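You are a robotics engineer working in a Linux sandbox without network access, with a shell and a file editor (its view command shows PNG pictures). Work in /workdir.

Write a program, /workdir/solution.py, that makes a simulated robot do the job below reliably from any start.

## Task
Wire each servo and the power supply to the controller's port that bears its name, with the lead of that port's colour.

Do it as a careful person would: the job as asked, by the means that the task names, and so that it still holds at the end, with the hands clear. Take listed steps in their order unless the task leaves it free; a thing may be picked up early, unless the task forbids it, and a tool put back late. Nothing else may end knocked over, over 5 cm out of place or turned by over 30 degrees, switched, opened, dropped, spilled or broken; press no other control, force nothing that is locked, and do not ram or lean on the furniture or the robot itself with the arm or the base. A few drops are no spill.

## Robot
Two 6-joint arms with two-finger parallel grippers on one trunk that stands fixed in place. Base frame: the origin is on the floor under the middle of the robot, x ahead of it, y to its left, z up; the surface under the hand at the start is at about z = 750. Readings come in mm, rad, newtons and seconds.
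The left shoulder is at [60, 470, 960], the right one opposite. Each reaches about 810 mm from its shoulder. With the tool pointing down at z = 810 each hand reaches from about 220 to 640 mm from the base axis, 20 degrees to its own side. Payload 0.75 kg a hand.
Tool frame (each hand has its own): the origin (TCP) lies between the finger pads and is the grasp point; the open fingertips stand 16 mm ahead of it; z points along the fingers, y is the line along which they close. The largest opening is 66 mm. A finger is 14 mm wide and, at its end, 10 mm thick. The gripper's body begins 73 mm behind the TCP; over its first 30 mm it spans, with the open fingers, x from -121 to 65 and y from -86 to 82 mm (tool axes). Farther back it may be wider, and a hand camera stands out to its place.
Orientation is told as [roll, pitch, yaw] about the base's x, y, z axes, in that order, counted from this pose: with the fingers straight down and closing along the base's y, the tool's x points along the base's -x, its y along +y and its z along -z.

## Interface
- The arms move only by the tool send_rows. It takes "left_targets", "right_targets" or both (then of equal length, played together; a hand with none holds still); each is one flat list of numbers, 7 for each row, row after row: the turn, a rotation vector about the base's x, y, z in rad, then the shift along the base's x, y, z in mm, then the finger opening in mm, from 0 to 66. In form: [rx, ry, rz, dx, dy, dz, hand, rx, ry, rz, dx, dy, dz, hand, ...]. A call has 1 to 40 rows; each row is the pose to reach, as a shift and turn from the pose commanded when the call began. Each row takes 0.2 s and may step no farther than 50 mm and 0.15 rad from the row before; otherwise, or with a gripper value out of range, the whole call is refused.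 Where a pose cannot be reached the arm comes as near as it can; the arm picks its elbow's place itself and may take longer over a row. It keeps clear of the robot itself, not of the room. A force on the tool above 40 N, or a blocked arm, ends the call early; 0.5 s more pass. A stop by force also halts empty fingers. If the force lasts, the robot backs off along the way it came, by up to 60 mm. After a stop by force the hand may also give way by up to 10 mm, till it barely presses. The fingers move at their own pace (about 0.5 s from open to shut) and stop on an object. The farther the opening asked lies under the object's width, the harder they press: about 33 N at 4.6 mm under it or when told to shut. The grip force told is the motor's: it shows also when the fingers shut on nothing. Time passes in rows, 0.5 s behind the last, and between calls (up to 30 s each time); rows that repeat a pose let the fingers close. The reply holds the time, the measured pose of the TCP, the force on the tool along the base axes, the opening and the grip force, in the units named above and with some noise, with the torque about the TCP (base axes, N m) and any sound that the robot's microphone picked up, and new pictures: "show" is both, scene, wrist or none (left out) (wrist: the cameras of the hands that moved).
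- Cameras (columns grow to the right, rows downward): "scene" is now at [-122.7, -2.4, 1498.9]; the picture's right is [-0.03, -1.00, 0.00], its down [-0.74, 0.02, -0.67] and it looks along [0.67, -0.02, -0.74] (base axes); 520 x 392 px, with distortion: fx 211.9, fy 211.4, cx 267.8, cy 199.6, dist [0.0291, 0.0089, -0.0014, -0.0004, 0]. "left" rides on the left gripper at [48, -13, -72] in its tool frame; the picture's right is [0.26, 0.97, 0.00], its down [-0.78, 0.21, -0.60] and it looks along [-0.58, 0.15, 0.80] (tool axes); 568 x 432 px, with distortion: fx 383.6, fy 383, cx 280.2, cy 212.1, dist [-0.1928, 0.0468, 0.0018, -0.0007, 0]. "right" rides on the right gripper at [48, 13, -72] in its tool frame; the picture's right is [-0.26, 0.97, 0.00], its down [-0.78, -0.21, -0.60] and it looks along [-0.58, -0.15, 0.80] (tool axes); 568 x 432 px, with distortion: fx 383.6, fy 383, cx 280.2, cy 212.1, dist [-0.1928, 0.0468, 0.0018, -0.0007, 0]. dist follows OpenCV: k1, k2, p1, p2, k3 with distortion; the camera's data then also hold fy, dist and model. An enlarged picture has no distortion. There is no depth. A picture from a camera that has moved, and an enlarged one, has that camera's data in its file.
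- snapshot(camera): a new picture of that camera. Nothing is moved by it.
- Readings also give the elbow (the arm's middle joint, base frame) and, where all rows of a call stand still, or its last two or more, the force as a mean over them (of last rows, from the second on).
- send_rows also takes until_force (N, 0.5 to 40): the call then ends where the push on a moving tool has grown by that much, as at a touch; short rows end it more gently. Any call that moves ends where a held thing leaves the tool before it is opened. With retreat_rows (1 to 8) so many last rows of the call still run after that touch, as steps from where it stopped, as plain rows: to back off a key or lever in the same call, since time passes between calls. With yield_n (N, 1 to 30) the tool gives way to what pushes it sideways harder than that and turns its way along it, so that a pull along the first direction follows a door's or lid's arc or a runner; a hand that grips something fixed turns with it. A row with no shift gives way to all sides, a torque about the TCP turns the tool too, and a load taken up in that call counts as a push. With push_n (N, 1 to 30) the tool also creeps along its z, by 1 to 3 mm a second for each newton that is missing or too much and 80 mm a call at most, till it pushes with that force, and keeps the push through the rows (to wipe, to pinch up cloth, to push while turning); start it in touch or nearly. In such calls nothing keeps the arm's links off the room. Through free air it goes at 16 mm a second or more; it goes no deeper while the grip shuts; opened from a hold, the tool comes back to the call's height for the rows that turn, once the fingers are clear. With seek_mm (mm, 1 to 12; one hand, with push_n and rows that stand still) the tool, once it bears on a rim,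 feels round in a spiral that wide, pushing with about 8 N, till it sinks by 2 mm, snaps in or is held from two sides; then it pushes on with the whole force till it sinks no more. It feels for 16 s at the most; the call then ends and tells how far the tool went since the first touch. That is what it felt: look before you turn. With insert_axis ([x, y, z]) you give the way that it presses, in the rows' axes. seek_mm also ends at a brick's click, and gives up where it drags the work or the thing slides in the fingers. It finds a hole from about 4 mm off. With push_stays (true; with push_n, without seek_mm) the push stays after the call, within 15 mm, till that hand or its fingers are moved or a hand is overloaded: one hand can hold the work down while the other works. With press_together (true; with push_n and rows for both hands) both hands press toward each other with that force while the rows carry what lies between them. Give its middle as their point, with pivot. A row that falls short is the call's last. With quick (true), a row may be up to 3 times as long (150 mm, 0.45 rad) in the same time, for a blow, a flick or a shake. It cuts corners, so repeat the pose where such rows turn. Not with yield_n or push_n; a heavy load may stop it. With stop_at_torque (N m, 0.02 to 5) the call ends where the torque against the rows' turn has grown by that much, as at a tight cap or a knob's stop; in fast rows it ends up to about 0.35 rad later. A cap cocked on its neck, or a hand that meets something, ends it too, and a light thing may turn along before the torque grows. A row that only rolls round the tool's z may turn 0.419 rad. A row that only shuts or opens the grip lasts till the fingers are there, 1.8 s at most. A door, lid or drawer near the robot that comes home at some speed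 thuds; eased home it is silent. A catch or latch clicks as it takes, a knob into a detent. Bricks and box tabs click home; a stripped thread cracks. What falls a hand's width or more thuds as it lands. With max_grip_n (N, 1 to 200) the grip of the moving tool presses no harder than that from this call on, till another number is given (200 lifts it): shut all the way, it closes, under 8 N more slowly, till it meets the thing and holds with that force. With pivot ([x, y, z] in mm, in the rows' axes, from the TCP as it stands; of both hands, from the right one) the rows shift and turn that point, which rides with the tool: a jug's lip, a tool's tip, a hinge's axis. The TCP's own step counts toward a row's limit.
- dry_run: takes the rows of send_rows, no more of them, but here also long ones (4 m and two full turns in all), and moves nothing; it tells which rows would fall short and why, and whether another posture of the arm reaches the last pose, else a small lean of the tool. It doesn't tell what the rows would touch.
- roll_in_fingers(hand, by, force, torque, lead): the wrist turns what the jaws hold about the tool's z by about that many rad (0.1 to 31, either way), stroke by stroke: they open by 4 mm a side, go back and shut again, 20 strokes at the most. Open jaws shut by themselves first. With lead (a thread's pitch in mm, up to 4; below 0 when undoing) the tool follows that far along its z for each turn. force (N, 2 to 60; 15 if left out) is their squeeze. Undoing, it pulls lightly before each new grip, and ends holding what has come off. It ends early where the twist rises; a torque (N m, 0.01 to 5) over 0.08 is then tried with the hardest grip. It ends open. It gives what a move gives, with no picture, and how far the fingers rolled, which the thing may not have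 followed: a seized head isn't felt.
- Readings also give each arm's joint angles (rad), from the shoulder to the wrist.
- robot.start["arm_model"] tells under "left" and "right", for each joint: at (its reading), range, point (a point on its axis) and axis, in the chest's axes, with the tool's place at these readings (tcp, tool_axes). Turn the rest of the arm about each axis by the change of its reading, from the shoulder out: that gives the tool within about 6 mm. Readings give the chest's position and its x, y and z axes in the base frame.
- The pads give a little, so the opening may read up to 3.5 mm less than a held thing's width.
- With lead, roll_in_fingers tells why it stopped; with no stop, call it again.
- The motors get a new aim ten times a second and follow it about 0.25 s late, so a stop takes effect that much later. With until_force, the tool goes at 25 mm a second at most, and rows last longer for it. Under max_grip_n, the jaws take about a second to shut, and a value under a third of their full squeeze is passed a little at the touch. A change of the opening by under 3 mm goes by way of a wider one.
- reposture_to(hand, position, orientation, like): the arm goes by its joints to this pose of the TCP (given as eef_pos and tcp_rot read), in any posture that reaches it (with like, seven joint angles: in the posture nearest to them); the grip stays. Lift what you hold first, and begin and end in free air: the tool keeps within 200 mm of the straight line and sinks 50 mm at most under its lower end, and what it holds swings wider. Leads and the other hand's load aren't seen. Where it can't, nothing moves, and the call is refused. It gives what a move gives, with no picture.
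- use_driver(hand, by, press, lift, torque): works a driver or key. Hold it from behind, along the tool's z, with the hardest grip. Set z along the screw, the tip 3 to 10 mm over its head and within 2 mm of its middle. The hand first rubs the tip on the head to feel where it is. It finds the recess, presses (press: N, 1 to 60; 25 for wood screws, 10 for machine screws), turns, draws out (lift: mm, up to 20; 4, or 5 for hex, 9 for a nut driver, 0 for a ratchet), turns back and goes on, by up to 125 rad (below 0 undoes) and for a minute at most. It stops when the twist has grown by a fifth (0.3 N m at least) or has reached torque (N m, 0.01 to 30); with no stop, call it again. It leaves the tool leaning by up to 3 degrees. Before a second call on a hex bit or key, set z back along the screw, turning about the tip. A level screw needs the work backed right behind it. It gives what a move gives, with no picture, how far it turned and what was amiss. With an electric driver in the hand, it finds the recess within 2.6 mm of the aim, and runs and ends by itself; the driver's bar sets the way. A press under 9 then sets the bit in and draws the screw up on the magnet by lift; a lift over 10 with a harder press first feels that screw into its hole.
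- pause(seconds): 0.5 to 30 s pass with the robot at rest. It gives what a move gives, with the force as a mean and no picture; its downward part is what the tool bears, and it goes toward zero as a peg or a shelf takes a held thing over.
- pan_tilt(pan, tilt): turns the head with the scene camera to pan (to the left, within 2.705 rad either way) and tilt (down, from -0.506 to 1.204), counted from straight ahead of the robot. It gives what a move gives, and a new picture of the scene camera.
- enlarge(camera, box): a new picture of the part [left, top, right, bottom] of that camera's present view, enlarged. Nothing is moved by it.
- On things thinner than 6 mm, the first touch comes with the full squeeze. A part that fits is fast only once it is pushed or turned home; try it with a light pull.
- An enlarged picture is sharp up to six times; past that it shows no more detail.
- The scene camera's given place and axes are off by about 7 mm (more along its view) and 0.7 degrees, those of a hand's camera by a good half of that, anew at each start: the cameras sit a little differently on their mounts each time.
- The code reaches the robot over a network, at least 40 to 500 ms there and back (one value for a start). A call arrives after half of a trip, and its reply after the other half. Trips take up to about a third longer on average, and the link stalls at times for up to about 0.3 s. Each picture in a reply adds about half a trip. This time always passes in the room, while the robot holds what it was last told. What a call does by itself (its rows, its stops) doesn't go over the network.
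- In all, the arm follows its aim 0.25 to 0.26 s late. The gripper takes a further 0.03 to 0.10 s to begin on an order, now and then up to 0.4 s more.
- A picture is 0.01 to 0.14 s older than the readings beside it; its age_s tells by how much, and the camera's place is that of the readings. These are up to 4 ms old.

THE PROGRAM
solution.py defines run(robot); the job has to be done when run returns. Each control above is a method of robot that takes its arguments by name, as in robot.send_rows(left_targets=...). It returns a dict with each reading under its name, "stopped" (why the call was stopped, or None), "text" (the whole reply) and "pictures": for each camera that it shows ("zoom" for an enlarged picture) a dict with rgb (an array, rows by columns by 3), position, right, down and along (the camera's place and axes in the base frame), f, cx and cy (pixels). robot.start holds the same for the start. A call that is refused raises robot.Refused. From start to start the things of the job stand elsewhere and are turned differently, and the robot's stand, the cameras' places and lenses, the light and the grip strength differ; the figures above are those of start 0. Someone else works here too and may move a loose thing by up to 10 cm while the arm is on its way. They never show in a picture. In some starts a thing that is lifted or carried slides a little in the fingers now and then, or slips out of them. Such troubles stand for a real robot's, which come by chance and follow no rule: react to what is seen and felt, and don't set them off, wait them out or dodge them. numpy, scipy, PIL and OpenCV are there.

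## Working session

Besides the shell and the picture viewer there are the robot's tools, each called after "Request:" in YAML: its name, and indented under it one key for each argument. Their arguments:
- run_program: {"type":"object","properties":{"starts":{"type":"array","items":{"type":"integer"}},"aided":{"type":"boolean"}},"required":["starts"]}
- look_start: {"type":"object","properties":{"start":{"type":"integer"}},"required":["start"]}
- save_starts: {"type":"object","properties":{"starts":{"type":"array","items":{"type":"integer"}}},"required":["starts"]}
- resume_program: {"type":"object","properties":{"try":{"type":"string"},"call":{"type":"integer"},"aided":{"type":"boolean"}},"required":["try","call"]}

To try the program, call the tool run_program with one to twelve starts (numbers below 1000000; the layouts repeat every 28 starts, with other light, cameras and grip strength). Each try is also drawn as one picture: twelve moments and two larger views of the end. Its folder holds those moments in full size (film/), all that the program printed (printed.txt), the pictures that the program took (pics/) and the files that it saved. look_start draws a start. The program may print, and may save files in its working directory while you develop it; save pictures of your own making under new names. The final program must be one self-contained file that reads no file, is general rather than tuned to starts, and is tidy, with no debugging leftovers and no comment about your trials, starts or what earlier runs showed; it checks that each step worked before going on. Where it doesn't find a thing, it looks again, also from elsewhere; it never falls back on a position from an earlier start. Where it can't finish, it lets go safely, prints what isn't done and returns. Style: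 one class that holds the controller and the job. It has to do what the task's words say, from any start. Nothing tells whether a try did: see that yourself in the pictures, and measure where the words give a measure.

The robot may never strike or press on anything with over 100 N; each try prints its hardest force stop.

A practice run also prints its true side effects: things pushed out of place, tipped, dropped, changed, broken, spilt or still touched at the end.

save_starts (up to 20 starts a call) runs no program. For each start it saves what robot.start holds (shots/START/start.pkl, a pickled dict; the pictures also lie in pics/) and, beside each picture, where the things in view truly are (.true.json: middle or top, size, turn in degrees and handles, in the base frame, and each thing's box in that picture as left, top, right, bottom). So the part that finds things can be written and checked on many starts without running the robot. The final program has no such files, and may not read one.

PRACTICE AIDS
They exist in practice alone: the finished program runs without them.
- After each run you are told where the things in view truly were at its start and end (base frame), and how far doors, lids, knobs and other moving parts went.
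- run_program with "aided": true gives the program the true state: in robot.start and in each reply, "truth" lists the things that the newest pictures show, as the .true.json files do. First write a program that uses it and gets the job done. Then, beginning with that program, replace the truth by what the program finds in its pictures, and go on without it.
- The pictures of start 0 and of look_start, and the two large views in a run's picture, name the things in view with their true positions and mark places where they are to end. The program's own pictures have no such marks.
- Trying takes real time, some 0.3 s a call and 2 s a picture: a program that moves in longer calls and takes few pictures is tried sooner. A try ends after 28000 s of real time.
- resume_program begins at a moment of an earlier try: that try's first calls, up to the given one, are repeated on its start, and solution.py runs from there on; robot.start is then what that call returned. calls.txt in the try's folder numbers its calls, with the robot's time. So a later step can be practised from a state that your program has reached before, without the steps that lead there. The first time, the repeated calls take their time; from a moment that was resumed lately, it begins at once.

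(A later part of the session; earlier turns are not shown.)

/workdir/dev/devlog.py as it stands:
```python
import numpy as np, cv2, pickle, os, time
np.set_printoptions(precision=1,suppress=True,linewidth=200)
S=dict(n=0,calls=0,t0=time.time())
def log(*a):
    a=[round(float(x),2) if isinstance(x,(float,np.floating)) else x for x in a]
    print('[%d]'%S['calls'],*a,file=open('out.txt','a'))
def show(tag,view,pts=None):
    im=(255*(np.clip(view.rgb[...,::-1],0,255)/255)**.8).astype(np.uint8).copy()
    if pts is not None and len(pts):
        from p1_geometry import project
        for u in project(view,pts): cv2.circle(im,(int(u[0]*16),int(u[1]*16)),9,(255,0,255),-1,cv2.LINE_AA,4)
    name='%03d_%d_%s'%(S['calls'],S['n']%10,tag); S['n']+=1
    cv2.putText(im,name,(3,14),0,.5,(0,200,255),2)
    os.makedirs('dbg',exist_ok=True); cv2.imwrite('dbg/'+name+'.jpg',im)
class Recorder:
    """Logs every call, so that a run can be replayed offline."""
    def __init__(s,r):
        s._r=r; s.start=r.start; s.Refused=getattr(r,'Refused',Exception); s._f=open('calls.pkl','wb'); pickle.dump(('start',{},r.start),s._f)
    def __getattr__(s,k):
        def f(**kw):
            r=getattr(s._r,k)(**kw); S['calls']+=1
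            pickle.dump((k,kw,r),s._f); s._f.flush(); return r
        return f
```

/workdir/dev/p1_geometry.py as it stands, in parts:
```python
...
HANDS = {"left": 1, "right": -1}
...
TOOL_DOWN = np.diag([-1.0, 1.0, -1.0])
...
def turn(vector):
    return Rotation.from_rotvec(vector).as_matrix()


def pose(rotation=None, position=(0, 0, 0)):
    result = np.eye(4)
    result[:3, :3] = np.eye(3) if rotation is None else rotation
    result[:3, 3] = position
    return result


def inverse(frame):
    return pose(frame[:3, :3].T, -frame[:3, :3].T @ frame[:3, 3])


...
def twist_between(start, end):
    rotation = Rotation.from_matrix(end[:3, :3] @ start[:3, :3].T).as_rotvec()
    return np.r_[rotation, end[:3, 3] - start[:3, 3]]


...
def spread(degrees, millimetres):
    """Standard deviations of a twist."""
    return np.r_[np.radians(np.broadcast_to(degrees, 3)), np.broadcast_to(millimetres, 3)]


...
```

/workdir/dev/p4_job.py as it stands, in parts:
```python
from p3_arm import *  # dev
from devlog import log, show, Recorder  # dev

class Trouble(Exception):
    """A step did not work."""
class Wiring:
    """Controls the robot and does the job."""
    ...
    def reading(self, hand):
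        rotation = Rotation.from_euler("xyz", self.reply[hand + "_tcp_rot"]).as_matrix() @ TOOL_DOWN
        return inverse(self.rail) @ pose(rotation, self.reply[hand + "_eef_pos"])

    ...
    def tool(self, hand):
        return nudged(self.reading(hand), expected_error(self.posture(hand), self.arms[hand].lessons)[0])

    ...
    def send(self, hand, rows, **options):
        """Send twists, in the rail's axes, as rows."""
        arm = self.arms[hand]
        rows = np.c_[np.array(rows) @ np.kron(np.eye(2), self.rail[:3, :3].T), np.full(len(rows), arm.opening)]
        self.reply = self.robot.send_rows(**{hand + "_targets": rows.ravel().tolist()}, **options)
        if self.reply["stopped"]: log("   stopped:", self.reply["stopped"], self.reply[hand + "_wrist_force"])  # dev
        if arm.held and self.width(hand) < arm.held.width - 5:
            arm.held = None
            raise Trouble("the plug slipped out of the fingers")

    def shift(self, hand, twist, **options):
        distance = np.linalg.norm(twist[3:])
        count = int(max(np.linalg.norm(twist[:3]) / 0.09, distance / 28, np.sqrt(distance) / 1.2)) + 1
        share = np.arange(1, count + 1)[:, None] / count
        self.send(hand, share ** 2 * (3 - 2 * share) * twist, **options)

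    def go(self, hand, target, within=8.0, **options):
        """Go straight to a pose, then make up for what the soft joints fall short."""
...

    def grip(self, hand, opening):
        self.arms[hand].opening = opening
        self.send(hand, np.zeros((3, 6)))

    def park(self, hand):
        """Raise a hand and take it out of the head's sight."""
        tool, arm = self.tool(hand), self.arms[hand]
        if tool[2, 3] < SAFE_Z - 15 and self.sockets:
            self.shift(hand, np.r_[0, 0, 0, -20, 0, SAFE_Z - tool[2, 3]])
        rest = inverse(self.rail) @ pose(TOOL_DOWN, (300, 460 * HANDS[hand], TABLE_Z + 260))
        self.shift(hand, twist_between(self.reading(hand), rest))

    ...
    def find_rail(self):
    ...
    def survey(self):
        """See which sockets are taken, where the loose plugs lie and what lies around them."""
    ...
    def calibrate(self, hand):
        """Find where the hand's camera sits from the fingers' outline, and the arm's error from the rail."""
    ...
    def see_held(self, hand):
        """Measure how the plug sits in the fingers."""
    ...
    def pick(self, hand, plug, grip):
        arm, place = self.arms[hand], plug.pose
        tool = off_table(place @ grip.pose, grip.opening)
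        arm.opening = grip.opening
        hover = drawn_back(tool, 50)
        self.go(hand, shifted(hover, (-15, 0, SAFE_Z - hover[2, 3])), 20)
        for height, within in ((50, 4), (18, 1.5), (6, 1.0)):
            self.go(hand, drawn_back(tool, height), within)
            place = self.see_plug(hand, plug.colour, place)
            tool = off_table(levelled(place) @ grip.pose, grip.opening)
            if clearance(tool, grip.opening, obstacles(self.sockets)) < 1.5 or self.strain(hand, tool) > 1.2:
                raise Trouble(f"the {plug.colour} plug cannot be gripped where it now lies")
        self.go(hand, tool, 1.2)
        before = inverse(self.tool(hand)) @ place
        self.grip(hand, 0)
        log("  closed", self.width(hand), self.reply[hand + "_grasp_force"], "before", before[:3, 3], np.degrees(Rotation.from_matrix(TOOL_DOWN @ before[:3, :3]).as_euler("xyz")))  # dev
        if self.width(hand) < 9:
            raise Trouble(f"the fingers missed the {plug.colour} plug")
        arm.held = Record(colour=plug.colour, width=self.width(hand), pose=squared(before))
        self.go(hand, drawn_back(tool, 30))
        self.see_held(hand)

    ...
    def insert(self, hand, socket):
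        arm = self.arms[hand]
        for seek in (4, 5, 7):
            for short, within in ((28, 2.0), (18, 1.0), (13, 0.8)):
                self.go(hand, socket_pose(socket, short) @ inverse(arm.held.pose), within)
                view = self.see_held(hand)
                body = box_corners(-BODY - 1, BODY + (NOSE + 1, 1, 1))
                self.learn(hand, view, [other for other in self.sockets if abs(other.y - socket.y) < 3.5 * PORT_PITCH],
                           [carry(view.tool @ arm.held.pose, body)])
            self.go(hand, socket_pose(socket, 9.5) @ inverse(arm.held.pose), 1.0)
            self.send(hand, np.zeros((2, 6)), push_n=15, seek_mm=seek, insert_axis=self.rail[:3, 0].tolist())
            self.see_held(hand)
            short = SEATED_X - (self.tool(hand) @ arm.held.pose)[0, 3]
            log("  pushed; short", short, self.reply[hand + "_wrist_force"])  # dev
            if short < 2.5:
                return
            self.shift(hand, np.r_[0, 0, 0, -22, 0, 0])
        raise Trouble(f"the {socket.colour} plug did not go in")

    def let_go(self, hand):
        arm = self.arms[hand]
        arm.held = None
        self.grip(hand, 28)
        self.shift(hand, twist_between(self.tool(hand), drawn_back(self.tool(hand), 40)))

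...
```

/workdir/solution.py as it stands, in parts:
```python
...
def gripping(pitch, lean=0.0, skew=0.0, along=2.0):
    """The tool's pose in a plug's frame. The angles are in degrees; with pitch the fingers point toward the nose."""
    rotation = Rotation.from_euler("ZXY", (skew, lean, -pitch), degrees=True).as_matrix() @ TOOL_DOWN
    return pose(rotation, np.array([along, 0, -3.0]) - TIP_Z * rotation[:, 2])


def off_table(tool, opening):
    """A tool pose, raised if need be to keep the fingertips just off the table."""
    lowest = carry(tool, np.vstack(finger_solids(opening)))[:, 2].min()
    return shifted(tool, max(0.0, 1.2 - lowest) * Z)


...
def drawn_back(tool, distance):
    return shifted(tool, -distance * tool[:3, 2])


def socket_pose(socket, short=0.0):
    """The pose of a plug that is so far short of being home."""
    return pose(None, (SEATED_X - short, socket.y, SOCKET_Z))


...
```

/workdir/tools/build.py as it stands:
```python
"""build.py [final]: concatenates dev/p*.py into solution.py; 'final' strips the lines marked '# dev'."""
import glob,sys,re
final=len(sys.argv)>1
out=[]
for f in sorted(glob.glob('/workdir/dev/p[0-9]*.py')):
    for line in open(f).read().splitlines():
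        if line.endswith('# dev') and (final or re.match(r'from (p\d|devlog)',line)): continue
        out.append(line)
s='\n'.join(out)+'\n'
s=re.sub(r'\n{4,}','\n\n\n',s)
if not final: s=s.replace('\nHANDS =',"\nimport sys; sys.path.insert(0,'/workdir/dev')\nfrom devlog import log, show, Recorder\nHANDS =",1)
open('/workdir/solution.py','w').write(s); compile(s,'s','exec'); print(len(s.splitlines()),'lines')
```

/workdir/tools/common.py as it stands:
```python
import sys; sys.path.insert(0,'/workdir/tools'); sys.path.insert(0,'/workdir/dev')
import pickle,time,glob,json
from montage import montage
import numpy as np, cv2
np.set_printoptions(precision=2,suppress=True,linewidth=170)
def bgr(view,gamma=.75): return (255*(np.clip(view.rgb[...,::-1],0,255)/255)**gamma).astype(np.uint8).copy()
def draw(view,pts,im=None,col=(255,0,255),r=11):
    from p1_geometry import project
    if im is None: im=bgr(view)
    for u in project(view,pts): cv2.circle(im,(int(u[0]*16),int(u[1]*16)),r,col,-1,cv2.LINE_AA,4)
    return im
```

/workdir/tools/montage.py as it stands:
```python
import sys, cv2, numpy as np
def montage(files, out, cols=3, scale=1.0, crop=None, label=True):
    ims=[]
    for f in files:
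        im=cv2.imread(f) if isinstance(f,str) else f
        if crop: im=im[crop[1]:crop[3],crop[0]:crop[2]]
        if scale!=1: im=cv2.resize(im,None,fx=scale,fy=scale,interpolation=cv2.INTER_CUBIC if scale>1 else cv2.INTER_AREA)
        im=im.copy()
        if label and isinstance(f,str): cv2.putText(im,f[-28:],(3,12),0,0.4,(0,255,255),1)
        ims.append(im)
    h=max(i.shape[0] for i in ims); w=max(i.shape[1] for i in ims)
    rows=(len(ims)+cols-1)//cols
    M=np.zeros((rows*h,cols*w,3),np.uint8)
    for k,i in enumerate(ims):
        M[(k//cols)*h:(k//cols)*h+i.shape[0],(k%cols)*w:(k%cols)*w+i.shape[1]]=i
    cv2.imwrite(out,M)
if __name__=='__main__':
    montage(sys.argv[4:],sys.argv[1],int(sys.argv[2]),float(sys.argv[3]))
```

```bash
cd /workdir/runs/010_start0 && wc out.txt && head -95 out.txt | cut -c1-190; grep -n "PLAN\|TROUBLE" out.txt
```

```text
  347  5537 27868 out.txt
[7] rail [425.5  19.5 750. ] [ 2.9  0.6 -4.6] 543 0.95 [('blue', np.float64(165.6), False), ('red', np.float64(275.6), True), ('yellow', np.float64(-279.6), False), ('green', np.float64(-175
[8]    go left [-95.  60. 125.] n 0 miss [ 0.   0.7  0.1  2.4 -4.5  4.3] F [-3.7, 6.1, 0.1]
[14] fingers left [ 46.9 -14.4 -74.6] 79 0.48
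[15]    go left [-95. 120. 125.] n 0 miss [-0.9 -0.1  0.1  0.6  1.6  5.8] F [4.3, -5.6, -2.3]
[21] fingers left [ 48.  -16.3 -78.5] 153 0.93
[22]    go left [-72.1 120.  127.5] n 0 miss [-0.2 -0.5 -0.1 -1.5 -0.1  0.4] F [4.5, -5.9, -1.2]
[24]   learn left 177 0.98 [ 1.9 -0.9 -2.   4.5 11.5 -1.3] sd [ 3.8  2.9  3.1 19.2 22.3 26. ] True
[27]    go right [-95. -60. 125.] n 0 miss [ 0.6  0.3  0.  -0.1  6.3  4. ] F [-4.6, -6.4, -0.4]
[33] fingers right [ 42.6  11.  -68. ] 135 0.82
[35]    go right [-72.1 -60.  127.5] n 1 miss [0.1 0.2 0.1 0.4 0.4 0.5] F [4.7, 9.9, -1.2]
[37]   learn right 317 1.0 [ 3.4  1.5 -2.4 -1.3 14.4  1.6] sd [ 4.2  2.8  3.  20.5 22.2 32.3] True
[42]   plug red [ -36.4 -275.     6.4] -87 3.07 1.0
[42]   plug red [-53.  195.2   6.4] 92 2.78 1.0
[42]   plug yellow [-135.8 -171.8    6.5] -102 3.32 1.0
[42]   plug yellow [-134.   269.3    6.4] 50 3.11 0.67
[42]   plug green [-99.8 167.4   6.5] 89 3.31 1.0
[42]   plug green [-109.7 -302.6    6.5] -91 3.29 0.97
[42]   plug blue [-179.7 -179.6    6.3] -99 3.28 1.0
[42]   plug blue [-89.4 281.2   6.3] 76 3.13 1.0
[42] PLAN left blue [-89.4 281.2   6.3] -> 165.6 (18, 0, 0, 2) 1.94 t 62.1
[43]    go left [-92.9 165.6 145. ] n 0 miss [-0.8  1.5  1.2 -3.9 -5.5 -0. ] F [-3.2, 3.3, 0.9]
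[44]    go left [-72.9 165.6  84.2] n 0 miss [ 0.4  0.3  0.4  1.2  2.2 -3.3] F [-0.4, 1.5, 2.3]
[46]   learn left 162 1.0 [ 0.1  0.2  0.   0.2 -0.2  0.2] sd [0.6 0.7 0.6 2.4 1.7 1.8] True
[48]    go left [-109.   263.4  145. ] n 0 miss [-2.   3.1  0.5 -2.1  5.8 -9.2] F [3.3, -2.5, -2.8]
[50]    go left [-94.  263.4  66.1] n 1 miss [ 0.3 -0.2 -0.1  1.7 -0.3  1. ] F [-2.2, 1.8, 2.4]
[52]   see blue [-92.6 284.3   5.1] [ 2.8 -0.5 76.1] 78 1.0
[60]    go left [-94.6 276.   35. ] n 7 miss [-0.2  0.   0.   0.3  0.1 -0.1] F [3.4, -3.1, -3.9]
[62]   see blue [-92.3 283.5   6.2] [ 0.3 -1.3 75.6] 76 0.97
[71]    go left [-93.5 278.8  24.1] n 8 miss [-0.  -0.3  0.   0.4 -0.8 -0.2] F [0.4, -1.6, -3.6]
[73]   see blue [-92.3 283.2   6.9] [ 0.1 -0.2 75.7] 76 0.97
[76]    go left [-93.1 280.3  19.2] n 2 miss [ 0.   0.  -0.1  0.6 -0.7  0.9] F [-1.2, 0.9, 0.9]
[77]   closed 14.7 32.8 before [ 1.2 -0.7 11.5] [ 0.1 17.8 -0.1]
[78]    go left [-95.4 271.3  47.7] n 0 miss [-1.1 -1.  -0.8  1.9 -6.3  7.6] F [-0.2, 0.5, -5.2]
[80]   held [ 1.2 -0.  10.9] [-0.1 17.4  0.9] 45 1.0 at [-96.7 279.7  29.6] w 14.7
[81]    go left [-97.1 277.4  92.7] n 0 miss [-0.2  0.1 -0.2 -0.9  1.4  2.7] F [2.3, 0.0, -4.5]
[82]    go left [-72.1 165.6  92.8] n 0 miss [-1.  -2.5  0.  -0.2  0.5 -5.4] F [-2.4, 3.4, 1.2]
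[84]   held [ 1.2 -0.1 11.5] [ 0.1 16.6  0.5] 48 1.0 at [-70.  165.1  86.9] w 14.7
[86]    go left [-46.6 165.7  57.6] n 1 miss [ 0.4  0.1  0.1 -0.4  0.4  1. ] F [-2.4, 2.7, 1.5]
[88]   held [ 1.1 -0.  11.3] [-0.1 16.5  0.3] 47 1.0 at [-43.9 165.   45.5] w 14.7
[88]   learn left 75 1.0 [-0.   0.1 -0.  -0.7 -0.   0.2] sd [0.5 0.5 0.6 1.5 1.5 1.5] True
[89]    go left [-36.6 165.6  57.4] n 0 miss [-0.  -0.   0.1  0.  -0.1 -0.7] F [-3.1, 3.6, 2.1]
[91]   held [ 1.1  0.  11.5] [ 0.2 16.1  0.5] 43 0.98 at [-34.2 165.7  46.8] w 14.7
[91]   learn left 84 0.98 [ 0.  -0.1  0.   0.5  0.2 -0.5] sd [0.5 0.5 0.5 1.5 1.5 1.5] True
[101]    go left [-31.6 165.6  57.5] n 8 miss [ 0.2 -0.1  0.5  0.1  1.8  0.4] F [-0.1, -0.3, -0.8]
[103]   held [ 1.2  0.1 11.3] [ 0.1 16.2  0.5] 40 0.98 at [-29.6 163.6  46. ] w 14.6
[103]   learn left 64 1.0 [ 0.1 -0.2 -0.   0.4 -0.  -0. ] sd [0.5 0.5 0.5 1.5 1.5 1.5] True
[104]    go left [-28.1 165.6  57.4] n 0 miss [ 0.4  0.2 -0.1  0.1  0.3 -0.8] F [0.1, -0.8, -0.4]
[105]    stopped: stopped in row 2 (left hand): it sank and bears again, or is held from two sides; the commanded pose is now the measured one [0.3, -0.3, 5.3]
[107]   held [ 1.   0.3 11.7] [ 0.3 17.2  0. ] 23 0.72 at [-14.  166.8  46.5] w 14.6
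[107]   held [ 0.9  0.3 11.9] [ 0.7 17.1 -0.1] 29 0.74 at [-13.9 166.8  46.3] w 14.6
[107]   pushed; short -2.61 [0.5, -2.4, 3.4]
[112]   learn left 164 0.8 [-0.1 -0.2 -0.1 -0.4 -0.1  0.2] sd [0.5 0.5 0.5 1.5 1.5 1.5] True
[112]   after [1.8 0.9 0.2] 64 0.82
[117]   home blue 165.6 [2.  0.7 0. ] 72 0.92
[117]   plug red [ -36.4 -275.     6.4] -87 2.99 1.0
[117]   plug red [-53.  195.2   6.4] 92 2.65 1.0
[117]   plug yellow [-133.6 -177.9    6.4] -84 3.38 1.0
[117]   plug yellow [-134.1  271.9    6.4] 52 3.14 0.86
[117]   plug green [-109.7 -302.6    6.4] -91 3.3 0.99
[117]   plug green [-99.7 167.4   6.4] 89 2.84 0.96
[117]   plug blue [-180.5 -196.2    6.4] -97 3.24 1.0
[117] PLAN right green [-109.7 -302.6    6.4] -> -175.2 (18, 0, 0, 2) 2.1 t 170.2
[118]    go right [ -92.9 -175.2  145. ] n 0 miss [ 0.8 -3.1  1.6 10.   3.5  5.9] F [-3.6, -5.0, -0.2]
[119]    go right [ -72.9 -175.2   84.2] n 0 miss [-0.9  1.   0.5 -3.4 -4.4 -3. ] F [0.8, 0.8, 2.2]
[121]   learn right 162 1.0 [ 0.1  1.  -0.1 -1.   0.  -0. ] sd [0.7 0.7 0.8 3.9 2.6 3.2] True
[123]    go right [-124.5 -284.2  145. ] n 0 miss [ 0.4 -2.7 -0.7 -0.2 -7.4 -6.8] F [4.7, 4.9, -1.4]
[125]    go right [-109.5 -284.2   66.1] n 1 miss [-0.2  0.4  0.4 -0.3  0.9  0.4] F [1.2, 0.6, 1.8]
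[127]   see green [-113.4 -307.3    5.9] [ -0.6  -0.4 -91.1] 78 1.0
[131]    go right [-113.3 -298.8   35.2] n 3 miss [ 0.1 -0.3  0.2  1.4  0.5  1.4] F [-0.9, -0.3, -1.4]
[133]   see green [-113.5 -307.5    5.9] [ -1.2  -1.4 -91.3] 78 1.0
[135]    go right [-113.4 -302.7   23.8] n 1 miss [-0.1  0.4 -0.  -0.4 -0.2  0.3] F [0.9, 0.3, 2.1]
[137]   see green [-113.3 -307.5    6. ] [  0.1  -1.7 -91.1] 75 0.96
[139]    go right [-113.3 -304.6   18.2] n 1 miss [-0.1 -0.2  0.1 -0.1  0.2  0.7] F [0.6, 1.2, 1.6]
[140]   closed 14.8 32.8 before [ 0.9 -0.1 11.9] [ 0.3 16.2  0.1]
[142]    go right [-113.1 -295.3   46.7] n 1 miss [ 0.2 -0.3  0.2 -0.8 -2.1 -0.7] F [1.3, 0.2, -4.3]
[144]   held [ 0.1 -0.2 11.5] [ 0.3 17.3  0.3] 37 0.97 at [-112.3 -296.6   37.4] w 14.8
[145]    go right [-112.  -293.1   92.9] n 0 miss [-0.2 -0.1 -0.4 -0.4 -1.   1.2] F [0.0, -0.2, -3.8]
[147]    go right [ -73.4 -174.9   93. ] n 1 miss [-0.4 -0.5 -0.2  1.3  0.4 -0.1] F [-3.3, -5.2, 0.6]
[149]   held [ 0.4 -0.2 11.4] [-0.3 17.  -0.2] 42 1.0 at [ -71.6 -175.2   82.2] w 14.8
[150]    go right [ -47.4 -175.1   57.2] n 0 miss [ 0.6  0.3  0.2  0.2  1.1 -0.3] F [-3.1, -3.9, 1.3]
[152]   held [ 0.5 -0.1 11. ] [ 0.  16.8  0. ] 42 1.0 at [ -44.6 -176.1   46.9] w 14.8
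[152]   learn right 77 1.0 [ 0.1  0.  -0.  -1.  -0.   0.5] sd [0.5 0.5 0.8 1.5 1.5 1.5] True
[155]    go right [ -37.2 -175.    56.9] n 2 miss [ 0.3 -0.2  0.2 -0.1 -0.   0. ] F [-2.8, -4.1, 1.4]
[157]   held [ 0.3 -0.2 11.2] [-0.3 17.2 -0.4] 41 1.0 at [ -34.2 -175.1   46.1] w 14.8
[157]   learn right 53 1.0 [ 0.   0.  -0.  -0.8  0.2  0.1] sd [0.5 0.5 0.7 1.5 1.5 1.5] True
[162]    go right [ -32.5 -175.    57. ] n 4 miss [ 0.2  0.2 -0.2 -0.4 -0.2 -0.7] F [1.2, 0.6, 2.5]
[164]   held [ 0.3 -0.2 11.2] [-0.5 17.3 -0.2] 39 0.93 at [ -29.2 -175.2   46.7] w 14.8
[164]   learn right 31 1.0 [-0.   0.1 -0.  -1.   0.  -0.1] sd [0.5 0.5 0.7 1.5 1.5 1.5] True
[169]    go right [ -29.1 -175.1   57. ] n 4 miss [ 0.2 -0.2  0.2 -0.3  0.   0.2] F [-2.6, -4.8, -0.1]
[172]   held [ 0.3 -0.3 11.1] [-0.8 17.3 -0.5] 36 0.86 at [ -22.6 -171.7   45.8] w 14.8
[172]   pushed; short 6.08 [-9.9, -1.0, 0.5]
[174]    go right [ -47.5 -175.1   56.9] n 0 miss [ 0.3  0.2  0.5 -1.5  0.3 -0.5] F [4.2, 5.5, -3.2]
[176]   held [ 0.6 -0.1 10.9] [-0.8 17.2 -0.1] 45 1.0 at [ -43.3 -175.7   47.8] w 14.8
[176]   learn right 62 1.0 [ 0.   0.   0.  -0.5  0.3  0.2] sd [0.5 0.5 0.7 1.5 1.5 1.5] True
[180]    go right [ -37.1 -175.2   56.8] n 3 miss [-0.1 -0.5  0.1 -0.4 -0.2 -0.2] F [-3.0, -4.0, 2.5]
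20:[42] PLAN left blue [-89.4 281.2   6.3] -> 165.6 (18, 0, 0, 2) 1.94 t 62.1
62:[117] PLAN right green [-109.7 -302.6    6.4] -> -175.2 (18, 0, 0, 2) 2.1 t 170.2
116:[217] PLAN left green [-96.7 180.2   6.4] -> 63.0 (18, 0, 0, 2) 1.13 t 315.6
169:[343] PLAN right blue [-180.9 -200.9    6.4] -> -63.0 (18, 0, 0, 2) 1.89 t 496.3
181:[369] TROUBLE the hand did not get where it was sent
190:[376] PLAN left yellow [-135.1  273.3    6.4] -> -21.0 (22, 0, 0, 2) 2.5 t 548.7
231:[427] PLAN right yellow [-135.  -185.2    6.4] -> -279.6 (18, 0, 0, 2) 1.8 t 629.8
272:[494] PLAN right blue [-181.3 -202.6    6.5] -> -63.0 (18, 0, 0, 2) 3.04 t 718.9
284:[516] TROUBLE the hand did not get where it was sent
293:[523] PLAN right blue [-181.3 -202.6    6.5] -> -63.0 (18, 0, 0, 2) 4.04 t 765.9
305:[548] TROUBLE the hand did not get where it was sent
314:[555] PLAN right blue [-181.3 -202.6    6.5] -> -63.0 (18, 0, 0, 2) 5.04 t 817.1
326:[580] TROUBLE the hand did not get where it was sent
335:[587] PLAN right blue [-181.3 -202.6    6.5] -> -63.0 (18, 0, 0, 2) 6.04 t 868.9
347:[611] TROUBLE the hand did not get where it was sent
```

```bash
cd /workdir/runs/010_start0 && grep -n "pushed\|after\|stopped\|home" out.txt | cut -c1-170 | head -48; sed -n 169,181p out.txt | cut -c1-170; python3 - <<'E'
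import pickle
f=open('calls.pkl','rb'); C=[]
try:
    while 1: C.append(pickle.load(f))
except EOFError: pass
for i,(k,kw,r) in enumerate(C):
    if 'seek_mm' in kw: print(i,r['text'][:700].replace('\n',' | ')); print()
E
```

```text
48:[105]    stopped: stopped in row 2 (left hand): it sank and bears again, or is held from two sides; the commanded pose is now the measured one [0.3, -0.3, 5.3]
51:[107]   pushed; short -2.61 [0.5, -2.4, 3.4]
53:[112]   after [1.8 0.9 0.2] 64 0.82
54:[117]   home blue 165.6 [2.  0.7 0. ] 72 0.92
91:[172]   pushed; short 6.08 [-9.9, -1.0, 0.5]
102:[205]    stopped: stopped in row 2 (right hand): it sank and bears again, or is held from two sides; the commanded pose is now the measured one [-0.8, 1.6, 5.1]
105:[207]   pushed; short -2.18 [0.7, 0.8, 4.3]
107:[212]   after [ 2.1  0.3 -0.2] 76 0.97
108:[217]   home blue 165.6 [2.  0.8 0. ] 74 0.95
109:[217]   home green -175.2 [ 2.1  0.6 -0. ] 74 0.95
145:[295]   pushed; short 6.67 [-10.0, 3.8, 0.0]
156:[331]    stopped: stopped in row 2 (left hand): it sank and bears again, or is held from two sides; the commanded pose is now the measured one [-0.4, -1.1, 2.6]
158:[333]   pushed; short -1.37 [1.0, -2.2, 1.5]
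160:[338]   after [ 1.8  0.8 -0. ] 72 0.92
161:[343]   home green 63.0 [2.  1.1 0. ] 78 1.0
162:[343]   home blue 165.6 [-0.7  0.7  0. ] 77 0.99
163:[343]   home green -175.2 [ 2.   0.6 -0. ] 73 0.94
182:[376]   home green 63.0 [2.  1.1 0. ] 78 1.0
183:[376]   home blue 165.6 [-0.7  0.7  0. ] 78 1.0
184:[376]   home green -175.2 [ 2.   0.6 -0. ] 75 0.96
218:[415]    stopped: stopped in row 2 (left hand): it sank and bears again, or is held from two sides; the commanded pose is now the measured one [-2.3, 3.9, 0.3]
220:[417]   pushed; short -1.3 [-1.1, 3.0, -0.3]
222:[422]   after [ 1.8 -0.1  0.1] 78 1.0
223:[427]   home yellow -21.0 [ 2.1 -0.   0. ] 78 1.0
224:[427]   home green 63.0 [1.9 1.  0. ] 74 0.95
225:[427]   home blue 165.6 [-0.7  0.7  0. ] 78 1.0
226:[427]   home green -175.2 [ 2.   0.6 -0. ] 75 0.96
259:[482]    stopped: stopped in row 2 (right hand): it sank and bears again, or is held from two sides; the commanded pose is now the measured one [-2.3, 0.2, 4.4]
261:[484]   pushed; short -1.27 [-2.0, -0.9, 3.7]
263:[489]   after [2.  0.2 0.1] 78 1.0
264:[494]   home yellow -21.0 [ 2.  -0.1  0. ] 78 1.0
265:[494]   home green 63.0 [1.9 1.  0. ] 74 0.95
266:[494]   home blue 165.6 [-0.7  0.7  0. ] 78 1.0
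267:[494]   home yellow -279.6 [2.1 0.2 0. ] 78 1.0
268:[494]   home green -175.2 [ 2.   0.6 -0. ] 76 0.97
285:[523]   home yellow -21.0 [ 2. -0.  0.] 78 1.0
286:[523]   home green 63.0 [1.9 1.  0. ] 73 0.94
287:[523]   home blue 165.6 [-0.7  0.7  0. ] 78 1.0
288:[523]   home yellow -279.6 [2.1 0.2 0. ] 78 1.0
289:[523]   home green -175.2 [ 2.   0.6 -0. ] 72 0.92
306:[555]   home yellow -21.0 [ 2.  -0.1  0. ] 78 1.0
307:[555]   home green 63.0 [1.9 1.  0. ] 72 0.92
308:[555]   home blue 165.6 [-0.7  0.7  0. ] 78 1.0
309:[555]   home yellow -279.6 [2.1 0.2 0. ] 78 1.0
310:[555]   home green -175.2 [ 2.   0.7 -0. ] 77 0.99
327:[587]   home yellow -21.0 [ 2.  -0.1  0. ] 78 1.0
328:[587]   home green 63.0 [1.9 1.  0. ] 73 0.94
329:[587]   home blue 165.6 [-0.7  0.7  0. ] 78 1.0
[343] PLAN right blue [-180.9 -200.9    6.4] -> -63.0 (18, 0, 0, 2) 1.89 t 496.3
[344]    go right [-92.9 -63.  145. ] n 0 miss [ 0.5 -3.1  0.7  7.8  2.9  4.7] F [-2.8, -6.4, 0.2]
[345]    go right [-72.9 -63.   84.2] n 0 miss [-0.3  0.3  0.3  1.5 -1.7 -2.4] F [-0.4, -1.9, 1.9]
[347]   learn right 281 1.0 [-0.1  0.5 -0.1  0.4  0.2  0.5] sd [0.5 0.5 0.5 1.5 1.5 1.5] True
[349]    go right [-197.9 -182.7  145. ] n 0 miss [  1.5  -2.5  -0.3  -0.1  -5.1 -11.5] F [2.8, 7.1, -1.1]
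[351]    go right [-182.9 -182.7   66.1] n 1 miss [ 0.5 -0.   0.2  1.1  3.2  1.8] F [-2.6, -4.5, 2.2]
[353]   see blue [-183.7 -205.5    6.9] [ -1.3   0.7 -84.4] 57 0.73
[358]    go right [-184.6 -197.1   36.2] n 4 miss [ 0.1 -0.  -0.  -0.4  0.6  0.9] F [-0.8, -1.7, 0.3]
[360]   see blue [-184.  -207.6    5.2] [ -0.9  -1.7 -84.2] 76 0.97
[364]    go right [-184.5 -202.9   23.6] n 3 miss [-1.   0.5  0.1 -1.1 -3.7 -3.7] F [0.7, -0.3, 2.4]
[366]   see blue [-183.9 -207.2    5.4] [ -0.8  -1.9 -84. ] 72 0.92
[369]    go right [-184.2 -204.3   17.9] n 2 miss [-0.9  0.4  0.3 -0.5 -4.4 -9. ] F [0.7, -0.2, 1.2]
[369] TROUBLE the hand did not get where it was sent
105 clock: 154.8 | left_eef_pos: [409.0, 175.4, 809.7] | left_tcp_rot: [-0.035, -0.236, 0.009] | left_wrist_force: [0.3, -0.3, 5.3] | left_mean force: [-11.19, 2.94, -0.25] | left_ft_torque: [0.18, -0.03, 0.17] | left_grip_width: 14.6 | left_grasp_force: 32.9 | left_joint angles: [0.761, 0.475, 0.0, 1.806, -0.22, 0.677, 0.923] | left_elbow: [198.6, 338.4, 1198.6] | right_eef_pos: [298.4, -459.2, 1026.2] | right_tcp_rot: [0.028, -0.002, -0.005] | right_wrist_force: [-0.2, 0.4, -0.1] | right_mean force: [0.03, -0.01, -0.06] | right_ft_torque: [-0.03, -0.04, -0.01] | right_grip_width: 65.7 | right_grasp_force: 0.1 | right_joint angles: [0.023, -0.394, 0.0, 2.079, 0.028, 1.456, 0.023] | right_elbow: [0.6, -471.3, 1261.7] | left joints a

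170 clock: 261.7 | left_eef_pos: [301.3, 457.4, 1023.8] | left_tcp_rot: [-0.028, -0.011, 0.011] | left_wrist_force: [0.8, -0.5, 0.7] | left_mean force: [0.18, 0.02, -0.03] | left_ft_torque: [0.02, 0.01, -0.01] | left_grip_width: 49.7 | left_grasp_force: 0.0 | left_joint angles: [0.03, -0.387, 0.0, 2.082, 0.028, 1.436, 0.035] | left_elbow: [1.4, 470.6, 1260.9] | right_eef_pos: [405.3, -164.4, 806.8] | right_tcp_rot: [-0.113, -0.279, 0.11] | right_wrist_force: [-12.5, -3.1, 5.0] | right_mean force: [-12.9, -5.35, 1.37] | right_ft_torque: [-0.26, 0.02, -0.08] | right_grip_width: 14.8 | right_grasp_force: 33.2 | right_joint angles: [0.84, 0.525, 0.0, 1.74, -0.387, 0.782, 1.009] | right_elbow: [196.0, -316.9, 1189.4] | right joints allow

205 clock: 300.1 | left_eef_pos: [301.2, 457.4, 1023.9] | left_tcp_rot: [-0.028, -0.011, 0.011] | left_wrist_force: [-0.3, 0.3, 0.6] | left_mean force: [0.12, 0.1, -0.03] | left_ft_torque: [0.07, -0.01, 0.01] | left_grip_width: 49.7 | left_grasp_force: 0.1 | left_joint angles: [0.03, -0.389, 0.0, 2.082, 0.028, 1.436, 0.035] | left_elbow: [1.2, 472.6, 1261.0] | right_eef_pos: [413.4, -167.8, 806.1] | right_tcp_rot: [-0.058, -0.306, 0.075] | right_wrist_force: [-0.8, 1.6, 5.1] | right_mean force: [-10.24, -6.52, 0.3] | right_ft_torque: [-0.05, -0.11, -0.11] | right_grip_width: 14.8 | right_grasp_force: 32.3 | right_joint angles: [0.813, 0.511, 0.0, 1.773, -0.387, 0.705, 1.023] | right_elbow: [196.7, -326.9, 1193.0] | right joints allo

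293 clock: 432.3 | left_eef_pos: [399.1, 61.5, 812.6] | left_tcp_rot: [-0.028, -0.272, 0.017] | left_wrist_force: [-10.5, 4.2, 0.0] | left_mean force: [-12.73, 3.09, -0.23] | left_ft_torque: [-0.24, 0.14, 0.01] | left_grip_width: 14.8 | left_grasp_force: 32.9 | left_joint angles: [0.956, 0.681, 0.0, 1.415, -0.271, 0.885, 1.124] | left_elbow: [196.1, 279.2, 1157.4] | right_eef_pos: [300.9, -455.5, 1025.0] | right_tcp_rot: [0.028, -0.016, -0.007] | right_wrist_force: [0.0, -0.3, -0.4] | right_mean force: [0.15, 0.03, 0.0] | right_ft_torque: [0.01, -0.01, -0.01] | right_grip_width: 49.4 | right_grasp_force: 0.1 | right_joint angles: [0.037, -0.393, 0.0, 2.082, 0.028, 1.436, 0.04] | right_elbow: [0.2, -473.2, 1256.4] | left joints allow

331 clock: 481.2 | left_eef_pos: [408.2, 72.6, 811.7] | left_tcp_rot: [-0.012, -0.236, 0.001] | left_wrist_force: [-0.4, -1.1, 2.6] | left_mean force: [-10.52, 4.26, 1.72] | left_ft_torque: [-0.03, -0.08, 0.08] | left_grip_width: 14.8 | left_grasp_force: 32.8 | left_joint angles: [0.918, 0.686, 0.0, 1.401, -0.225, 0.911, 1.044] | left_elbow: [202.0, 283.2, 1155.7] | right_eef_pos: [300.9, -455.5, 1025.1] | right_tcp_rot: [0.028, -0.016, -0.007] | right_wrist_force: [-0.6, 0.6, 0.4] | right_mean force: [0.0, 0.03, 0.11] | right_ft_torque: [-0.01, 0.03, -0.01] | right_grip_width: 49.4 | right_grasp_force: 0.1 | right_joint angles: [0.037, -0.393, 0.0, 2.082, 0.028, 1.436, 0.04] | right_elbow: [0.2, -473.2, 1256.4] | left joints allow 

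415 clock: 613.5 | left_eef_pos: [406.6, -11.7, 809.3] | left_tcp_rot: [-0.026, -0.34, 0.03] | left_wrist_force: [-2.3, 3.9, 0.3] | left_mean force: [-11.22, 8.92, 4.44] | left_ft_torque: [-0.17, -0.1, -0.01] | left_grip_width: 14.6 | left_grasp_force: 33.4 | left_joint angles: [1.042, 0.901, 0.0, 1.018, -0.326, 1.056, 1.204] | left_elbow: [197.2, 238.0, 1101.9] | right_eef_pos: [298.8, -455.9, 1020.2] | right_tcp_rot: [0.014, 0.047, -0.004] | right_wrist_force: [-0.6, 0.0, 0.5] | right_mean force: [-0.24, -0.03, 0.01] | right_ft_torque: [0.03, -0.01, -0.03] | right_grip_width: 28.0 | right_grasp_force: 0.0 | right_joint angles: [0.045, -0.356, 0.0, 2.068, 0.017, 1.477, 0.045] | right_elbow: [8.8, -473.8, 1264.2] | left joints allow

482 clock: 704.5 | left_eef_pos: [298.8, 455.1, 1034.0] | left_tcp_rot: [-0.047, -0.012, 0.009] | left_wrist_force: [0.2, 0.4, 0.6] | left_mean force: [0.33, 0.02, -0.12] | left_ft_torque: [0.02, -0.01, 0.02] | left_grip_width: 49.5 | left_grasp_force: 0.1 | left_joint angles: [0.024, -0.401, 0.0, 2.058, 0.047, 1.473, 0.028] | left_elbow: [-4.2, 470.8, 1258.6] | right_eef_pos: [411.2, -272.1, 806.7] | right_tcp_rot: [-0.068, -0.35, 0.087] | right_wrist_force: [-2.3, 0.2, 4.4] | right_mean force: [-11.46, -4.4, 5.18] | right_ft_torque: [0.1, -0.12, -0.05] | right_grip_width: 14.5 | right_grasp_force: 32.8 | right_joint angles: [0.63, 0.339, 0.0, 2.103, -0.527, 0.489, 0.997] | right_elbow: [185.5, -377.1, 1221.7] | right joints allow 
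```

View /workdir/runs/010_start0/film.png

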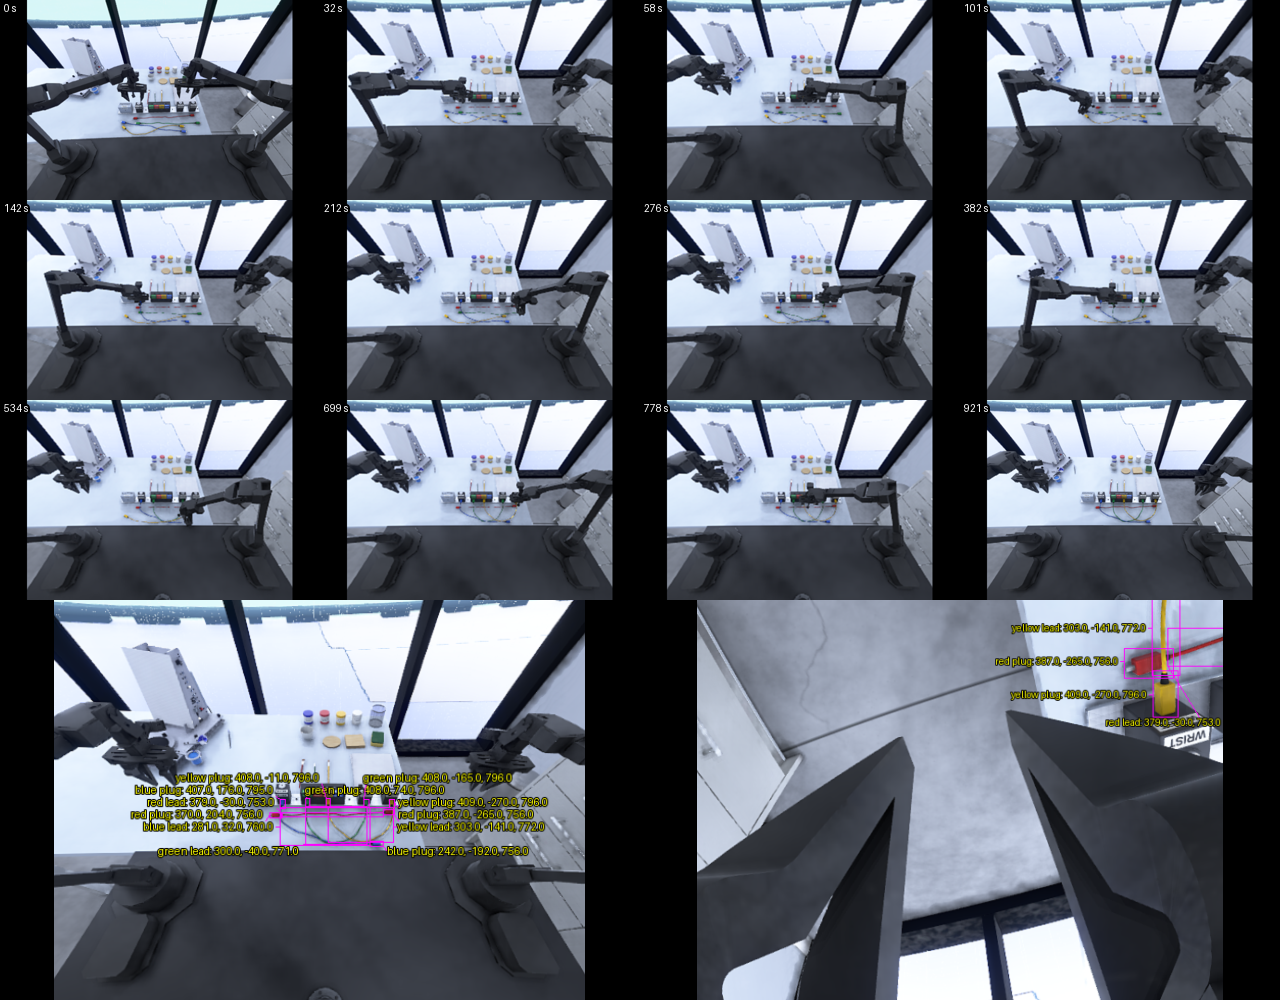

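```bash
cd /workdir && cat >> tools/common.py <<'E'
def calls(run):
    f=open(glob.glob(f'/workdir/runs/{run}*/calls.pkl')[0],'rb'); C=[]
    try:
        while 1: C.append(pickle.load(f))
    except EOFError: pass
    return C
def notes(r):
    import re
    return ' | '.join(l for l in r['text'].split('\n') if not re.match(r'(clock|left_|right_|chest|head|left joints|right joints)',l))
E
cat > tools/dbg.py <<'E'
"""dbg.py run from to [cols scale] [tag]: montage of the debug pictures between two calls."""
from common import *
run,a,b=sys.argv[1],int(sys.argv[2]),int(sys.argv[3]); cols=int(sys.argv[4]) if len(sys.argv)>4 else 4; sc=float(sys.argv[5]) if len(sys.argv)>5 else .7
tags=sys.argv[6].split(',') if len(sys.argv)>6 else ['']
F=sorted(glob.glob(f'/workdir/runs/{run}*/dbg/*.jpg'),key=lambda f:(int(f.split('/')[-1].split('_')[0]),f))
F=[f for f in F if a<=int(f.split('/')[-1].split('_')[0])<=b and any(t in f for t in tags)]
print(len(F)); montage([cv2.imread(f) for f in F[:24]],'/workdir/view/m.png',cols,sc)
E
python3 - <<'E'
import sys; sys.path.insert(0,'tools')
from common import *
C=calls('010')
for i in (105,170,205,293,331,363,364,368,369): print(i,notes(C[i][2])[:700]); print()
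print([l for l in C[369][2]['text'].split('\n') if 'joints' in l])
E
python3 tools/dbg.py 010 217 300 4 0.7 see,held
```

```text
105 the left tool went since the first touch: [8.9, 3.0, -0.9] | heard: snap | stopped in row 2 (left hand): it sank and bears again, or is held from two sides; the commanded pose is now the measured one

170 the right tool went since the first touch: [0.5, 0.5, -0.1]

205 the right tool went since the first touch: [5.7, 0.2, 0.1] | heard: snap | stopped in row 2 (right hand): it sank and bears again, or is held from two sides; the commanded pose is now the measured one

293 the left tool went since the first touch: [0.2, -5.8, 3.2]

331 the left tool went since the first touch: [8.5, 1.9, 2.2] | heard: snap | stopped in row 2 (left hand): it sank and bears again, or is held from two sides; the commanded pose is now the measured one

363 right hand out of reach, approached as far as the arm can: row 2 (row 2: the arm would meet the robot's body; short by 4.0 mm and 0.017 rad)

364 right hand out of reach, approached as far as the arm can: row 2 (row 2: the arm would meet the robot's body; short by 5.0 mm and 0.017 rad)

368 right hand out of reach, approached as far as the arm can: row 2 (row 2: the arm would meet the robot's body; short by 8.0 mm and 0.017 rad)

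369 right hand out of reach, approached as far as the arm can: row 1 (row 1: the arm would meet the robot's body; short by 3.0 mm and 0.0 rad)

["right joints allow a turn about the tool's z of: [0.0, -2.094]"]
10
```

View /workdir/view/m.png

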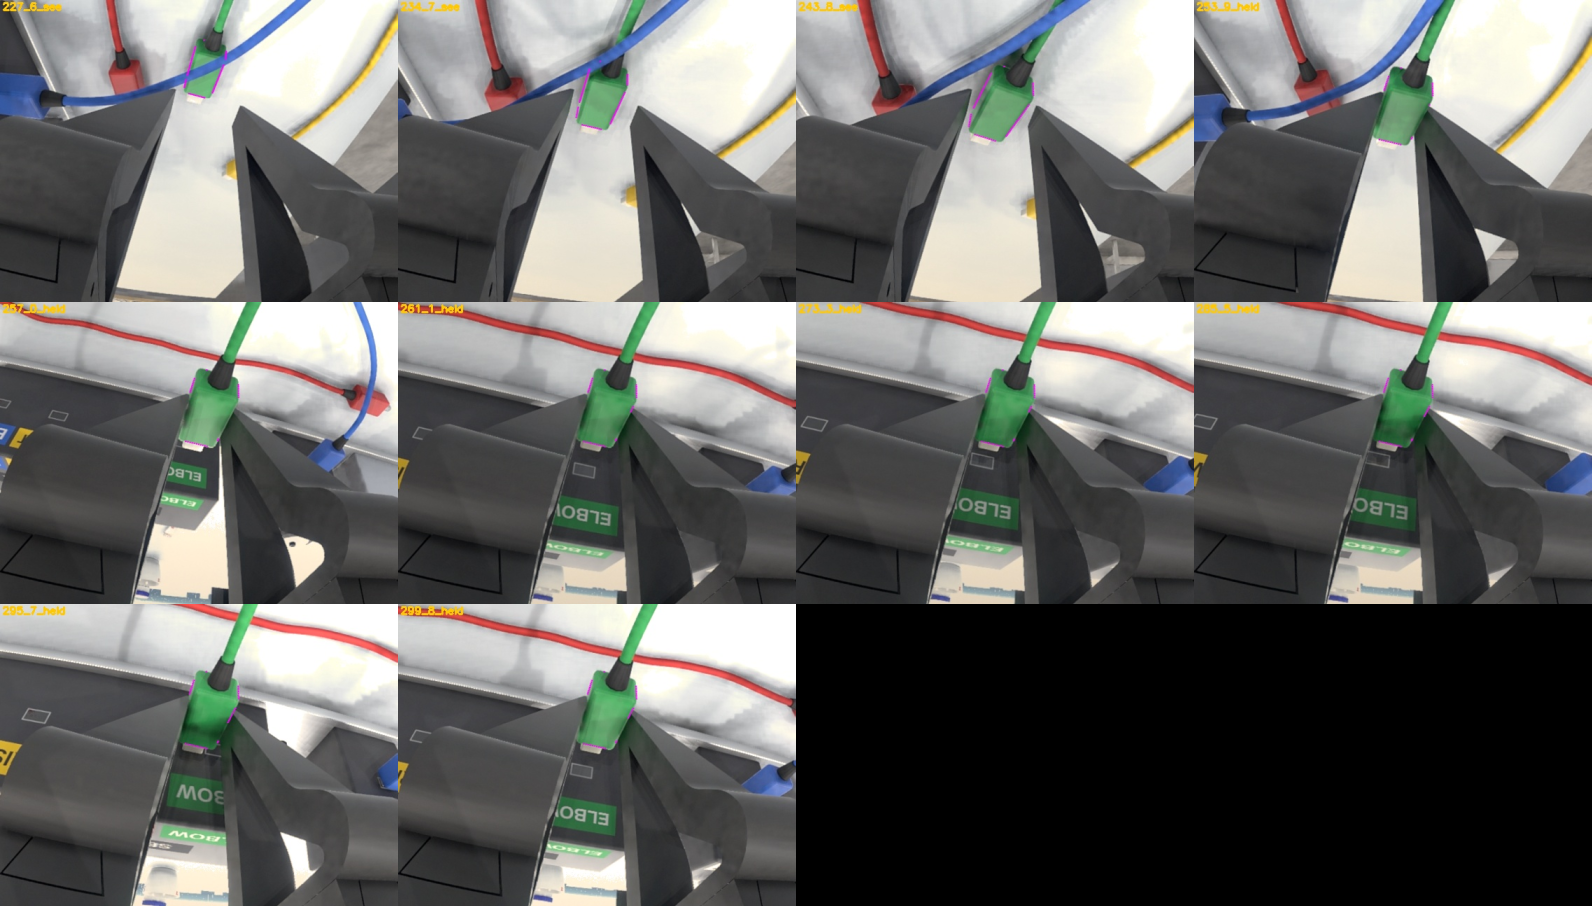

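```bash
cd /workdir && sed -i 's/^SEATED_X = .*/SEATED_X = -14.6/' dev/p1_geometry.py && python3 - <<'E'
s=open('dev/p4_job.py').read()
s=s.replace('''    def grip(self, hand, opening):''','''    def run_up(self, hand, target, way, within):
        """Reach a pose by a run-up along a way, again and again: the joints' friction then is the same each time."""
        back, shares = np.r_[0, 0, 0, -way], np.array([0.15, 0.5, 0.85, 1.0])[:, None]
        for attempt in range(5):
            miss = twist_between(self.tool(hand), target)
            if attempt and np.abs(miss / spread(1.2 * within, within)).max() < 1:
                break
            if np.abs(miss / spread(14, 14 if attempt else 40)).max() > 1:
                raise Trouble("the hand did not get where it was sent")
            self.send(hand, np.r_[shares * (miss + back), [miss + back], miss + (1 - shares) * back])
        miss = twist_between(self.tool(hand), target)  # dev
        log("   run_up", hand, target[:3, 3], "n", attempt, "miss", miss * [57, 57, 57, 1, 1, 1], "F", self.reply[hand + "_wrist_force"])  # dev

    def grip(self, hand, opening):''')
s=s.replace('''        for height, within in ((50, 4), (18, 1.5), (6, 1.0)):
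            self.go(hand, drawn_back(tool, height), within)
            place''','''        for height in (50, 14):
            if height > 30:
                self.go(hand, drawn_back(tool, height), 4)
            else:
                self.run_up(hand, drawn_back(tool, height), 22 * tool[:3, 2], 1.2)
            place''')
s=s.replace('''        self.go(hand, tool, 1.2)
''','''        self.shift(hand, twist_between(self.tool(hand), drawn_back(tool, 4)))
        log("   near", twist_between(self.tool(hand), drawn_back(tool, 4)) * [57, 57, 57, 1, 1, 1])  # dev
        self.shift(hand, twist_between(self.tool(hand), tool))
        log("   down", twist_between(self.tool(hand), tool) * [57, 57, 57, 1, 1, 1])  # dev
''')
s=s.replace('''            for short, within in ((28, 2.0), (18, 1.0), (13, 0.8)):
                self.go(hand, socket_pose(socket, short) @ inverse(arm.held.pose), within)
''','''            self.go(hand, socket_pose(socket, 34) @ inverse(arm.held.pose), 3)
            for short, within in ((22, 2.0), (15, 1.0)):
                self.run_up(hand, socket_pose(socket, short) @ inverse(arm.held.pose), 20 * X, within)
''')
s=s.replace('''            self.go(hand, socket_pose(socket, 9.5) @ inverse(arm.held.pose), 1.0)
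''','''            self.run_up(hand, socket_pose(socket, 11.5) @ inverse(arm.held.pose), 22 * X, 0.5)
''')
s=s.replace('''        if self.reply["stopped"]: log("   stopped:", self.reply["stopped"], self.reply[hand + "_wrist_force"])  # dev
''','''        if notes(self.reply): log("   NOTE:", notes(self.reply)[:220], self.reply[hand + "_wrist_force"])  # dev
''').replace("import log, show, Recorder","import log, show, Recorder, notes")
open('dev/p4_job.py','w').write(s)
E
cat >> dev/devlog.py <<'E'
def notes(r):
    import re
    return ' | '.join(l for l in r['text'].split('\n') if not re.match(r'(clock|left_|right_|chest|head|left joints|right joints)',l)).replace('the commanded pose is now the measured one','')
E
sed -i 's/import log, show, Recorder\\n/import log, show, Recorder, notes\\n/' tools/build.py
python3 tools/build.py && cat >> solution.py <<'E'

def run(robot):
    robot=Recorder(robot); w=Wiring(robot)
    for hand in HANDS: w.park(hand)
    w.find_rail()
    h='right'
    w.go(h,pose(TOOL_DOWN,(-100,-200,150)))
    for y in (-350,-200,-50):
      for yaw,pitch,lean in ((-90,18,0),(-90,18,10),(-90,18,-10),(-90,0,0),(-60,18,0),(-120,18,0),(0,18,0),(0,0,0),(90,18,0)):
        if y!=-200 and (yaw,pitch,lean) not in ((-90,18,0),(0,18,0)): continue
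        R=turn(np.radians(yaw)*Z)@gripping(pitch,lean)[:3,:3]; cur=w.rail@w.reading(h)
        rows=[np.r_[twist_between(cur,pose(R,(330,y,880))),26]]+[np.r_[twist_between(cur,pose(R,(x,y,768))),26] for x in np.arange(340,180,-5)]
        r=robot.dry_run(right_targets=np.ravel(rows).tolist()); log('DRY',y,yaw,pitch,lean,list(r),r['text'][:330])
    w.park(h)
    h='left'; w.calibrate(h); w.park(h); w.survey()
    plug=max((p for p in w.loose if p.colour=='green'),key=lambda p:p.pose[1,3])
    for lean,skew in ((0,0),(12,0),(20,0),(0,-15),(0,-30),(12,-25),(0,-45)):
        log('TEST',lean,skew)
        grip=Record(pose=gripping(18,-lean,skew,2),opening=26+abs(skew)//3)
        try:
            w.pick(h,plug,grip); arm=w.arms[h]
            w.grip(h,0); w.see_held(h)
            plug.pose=pose(turn(np.pi/2*Z),(-100,170,7.5))
            t=plug.pose@inverse(arm.held.pose)
            w.go(h,drawn_back(t,20),3); w.go(h,off_table(t,15),2); w.let_go(h)
        except Trouble as t: log('TROUBLE',t); w.let_go(h)
E
```

```text
992 lines
```

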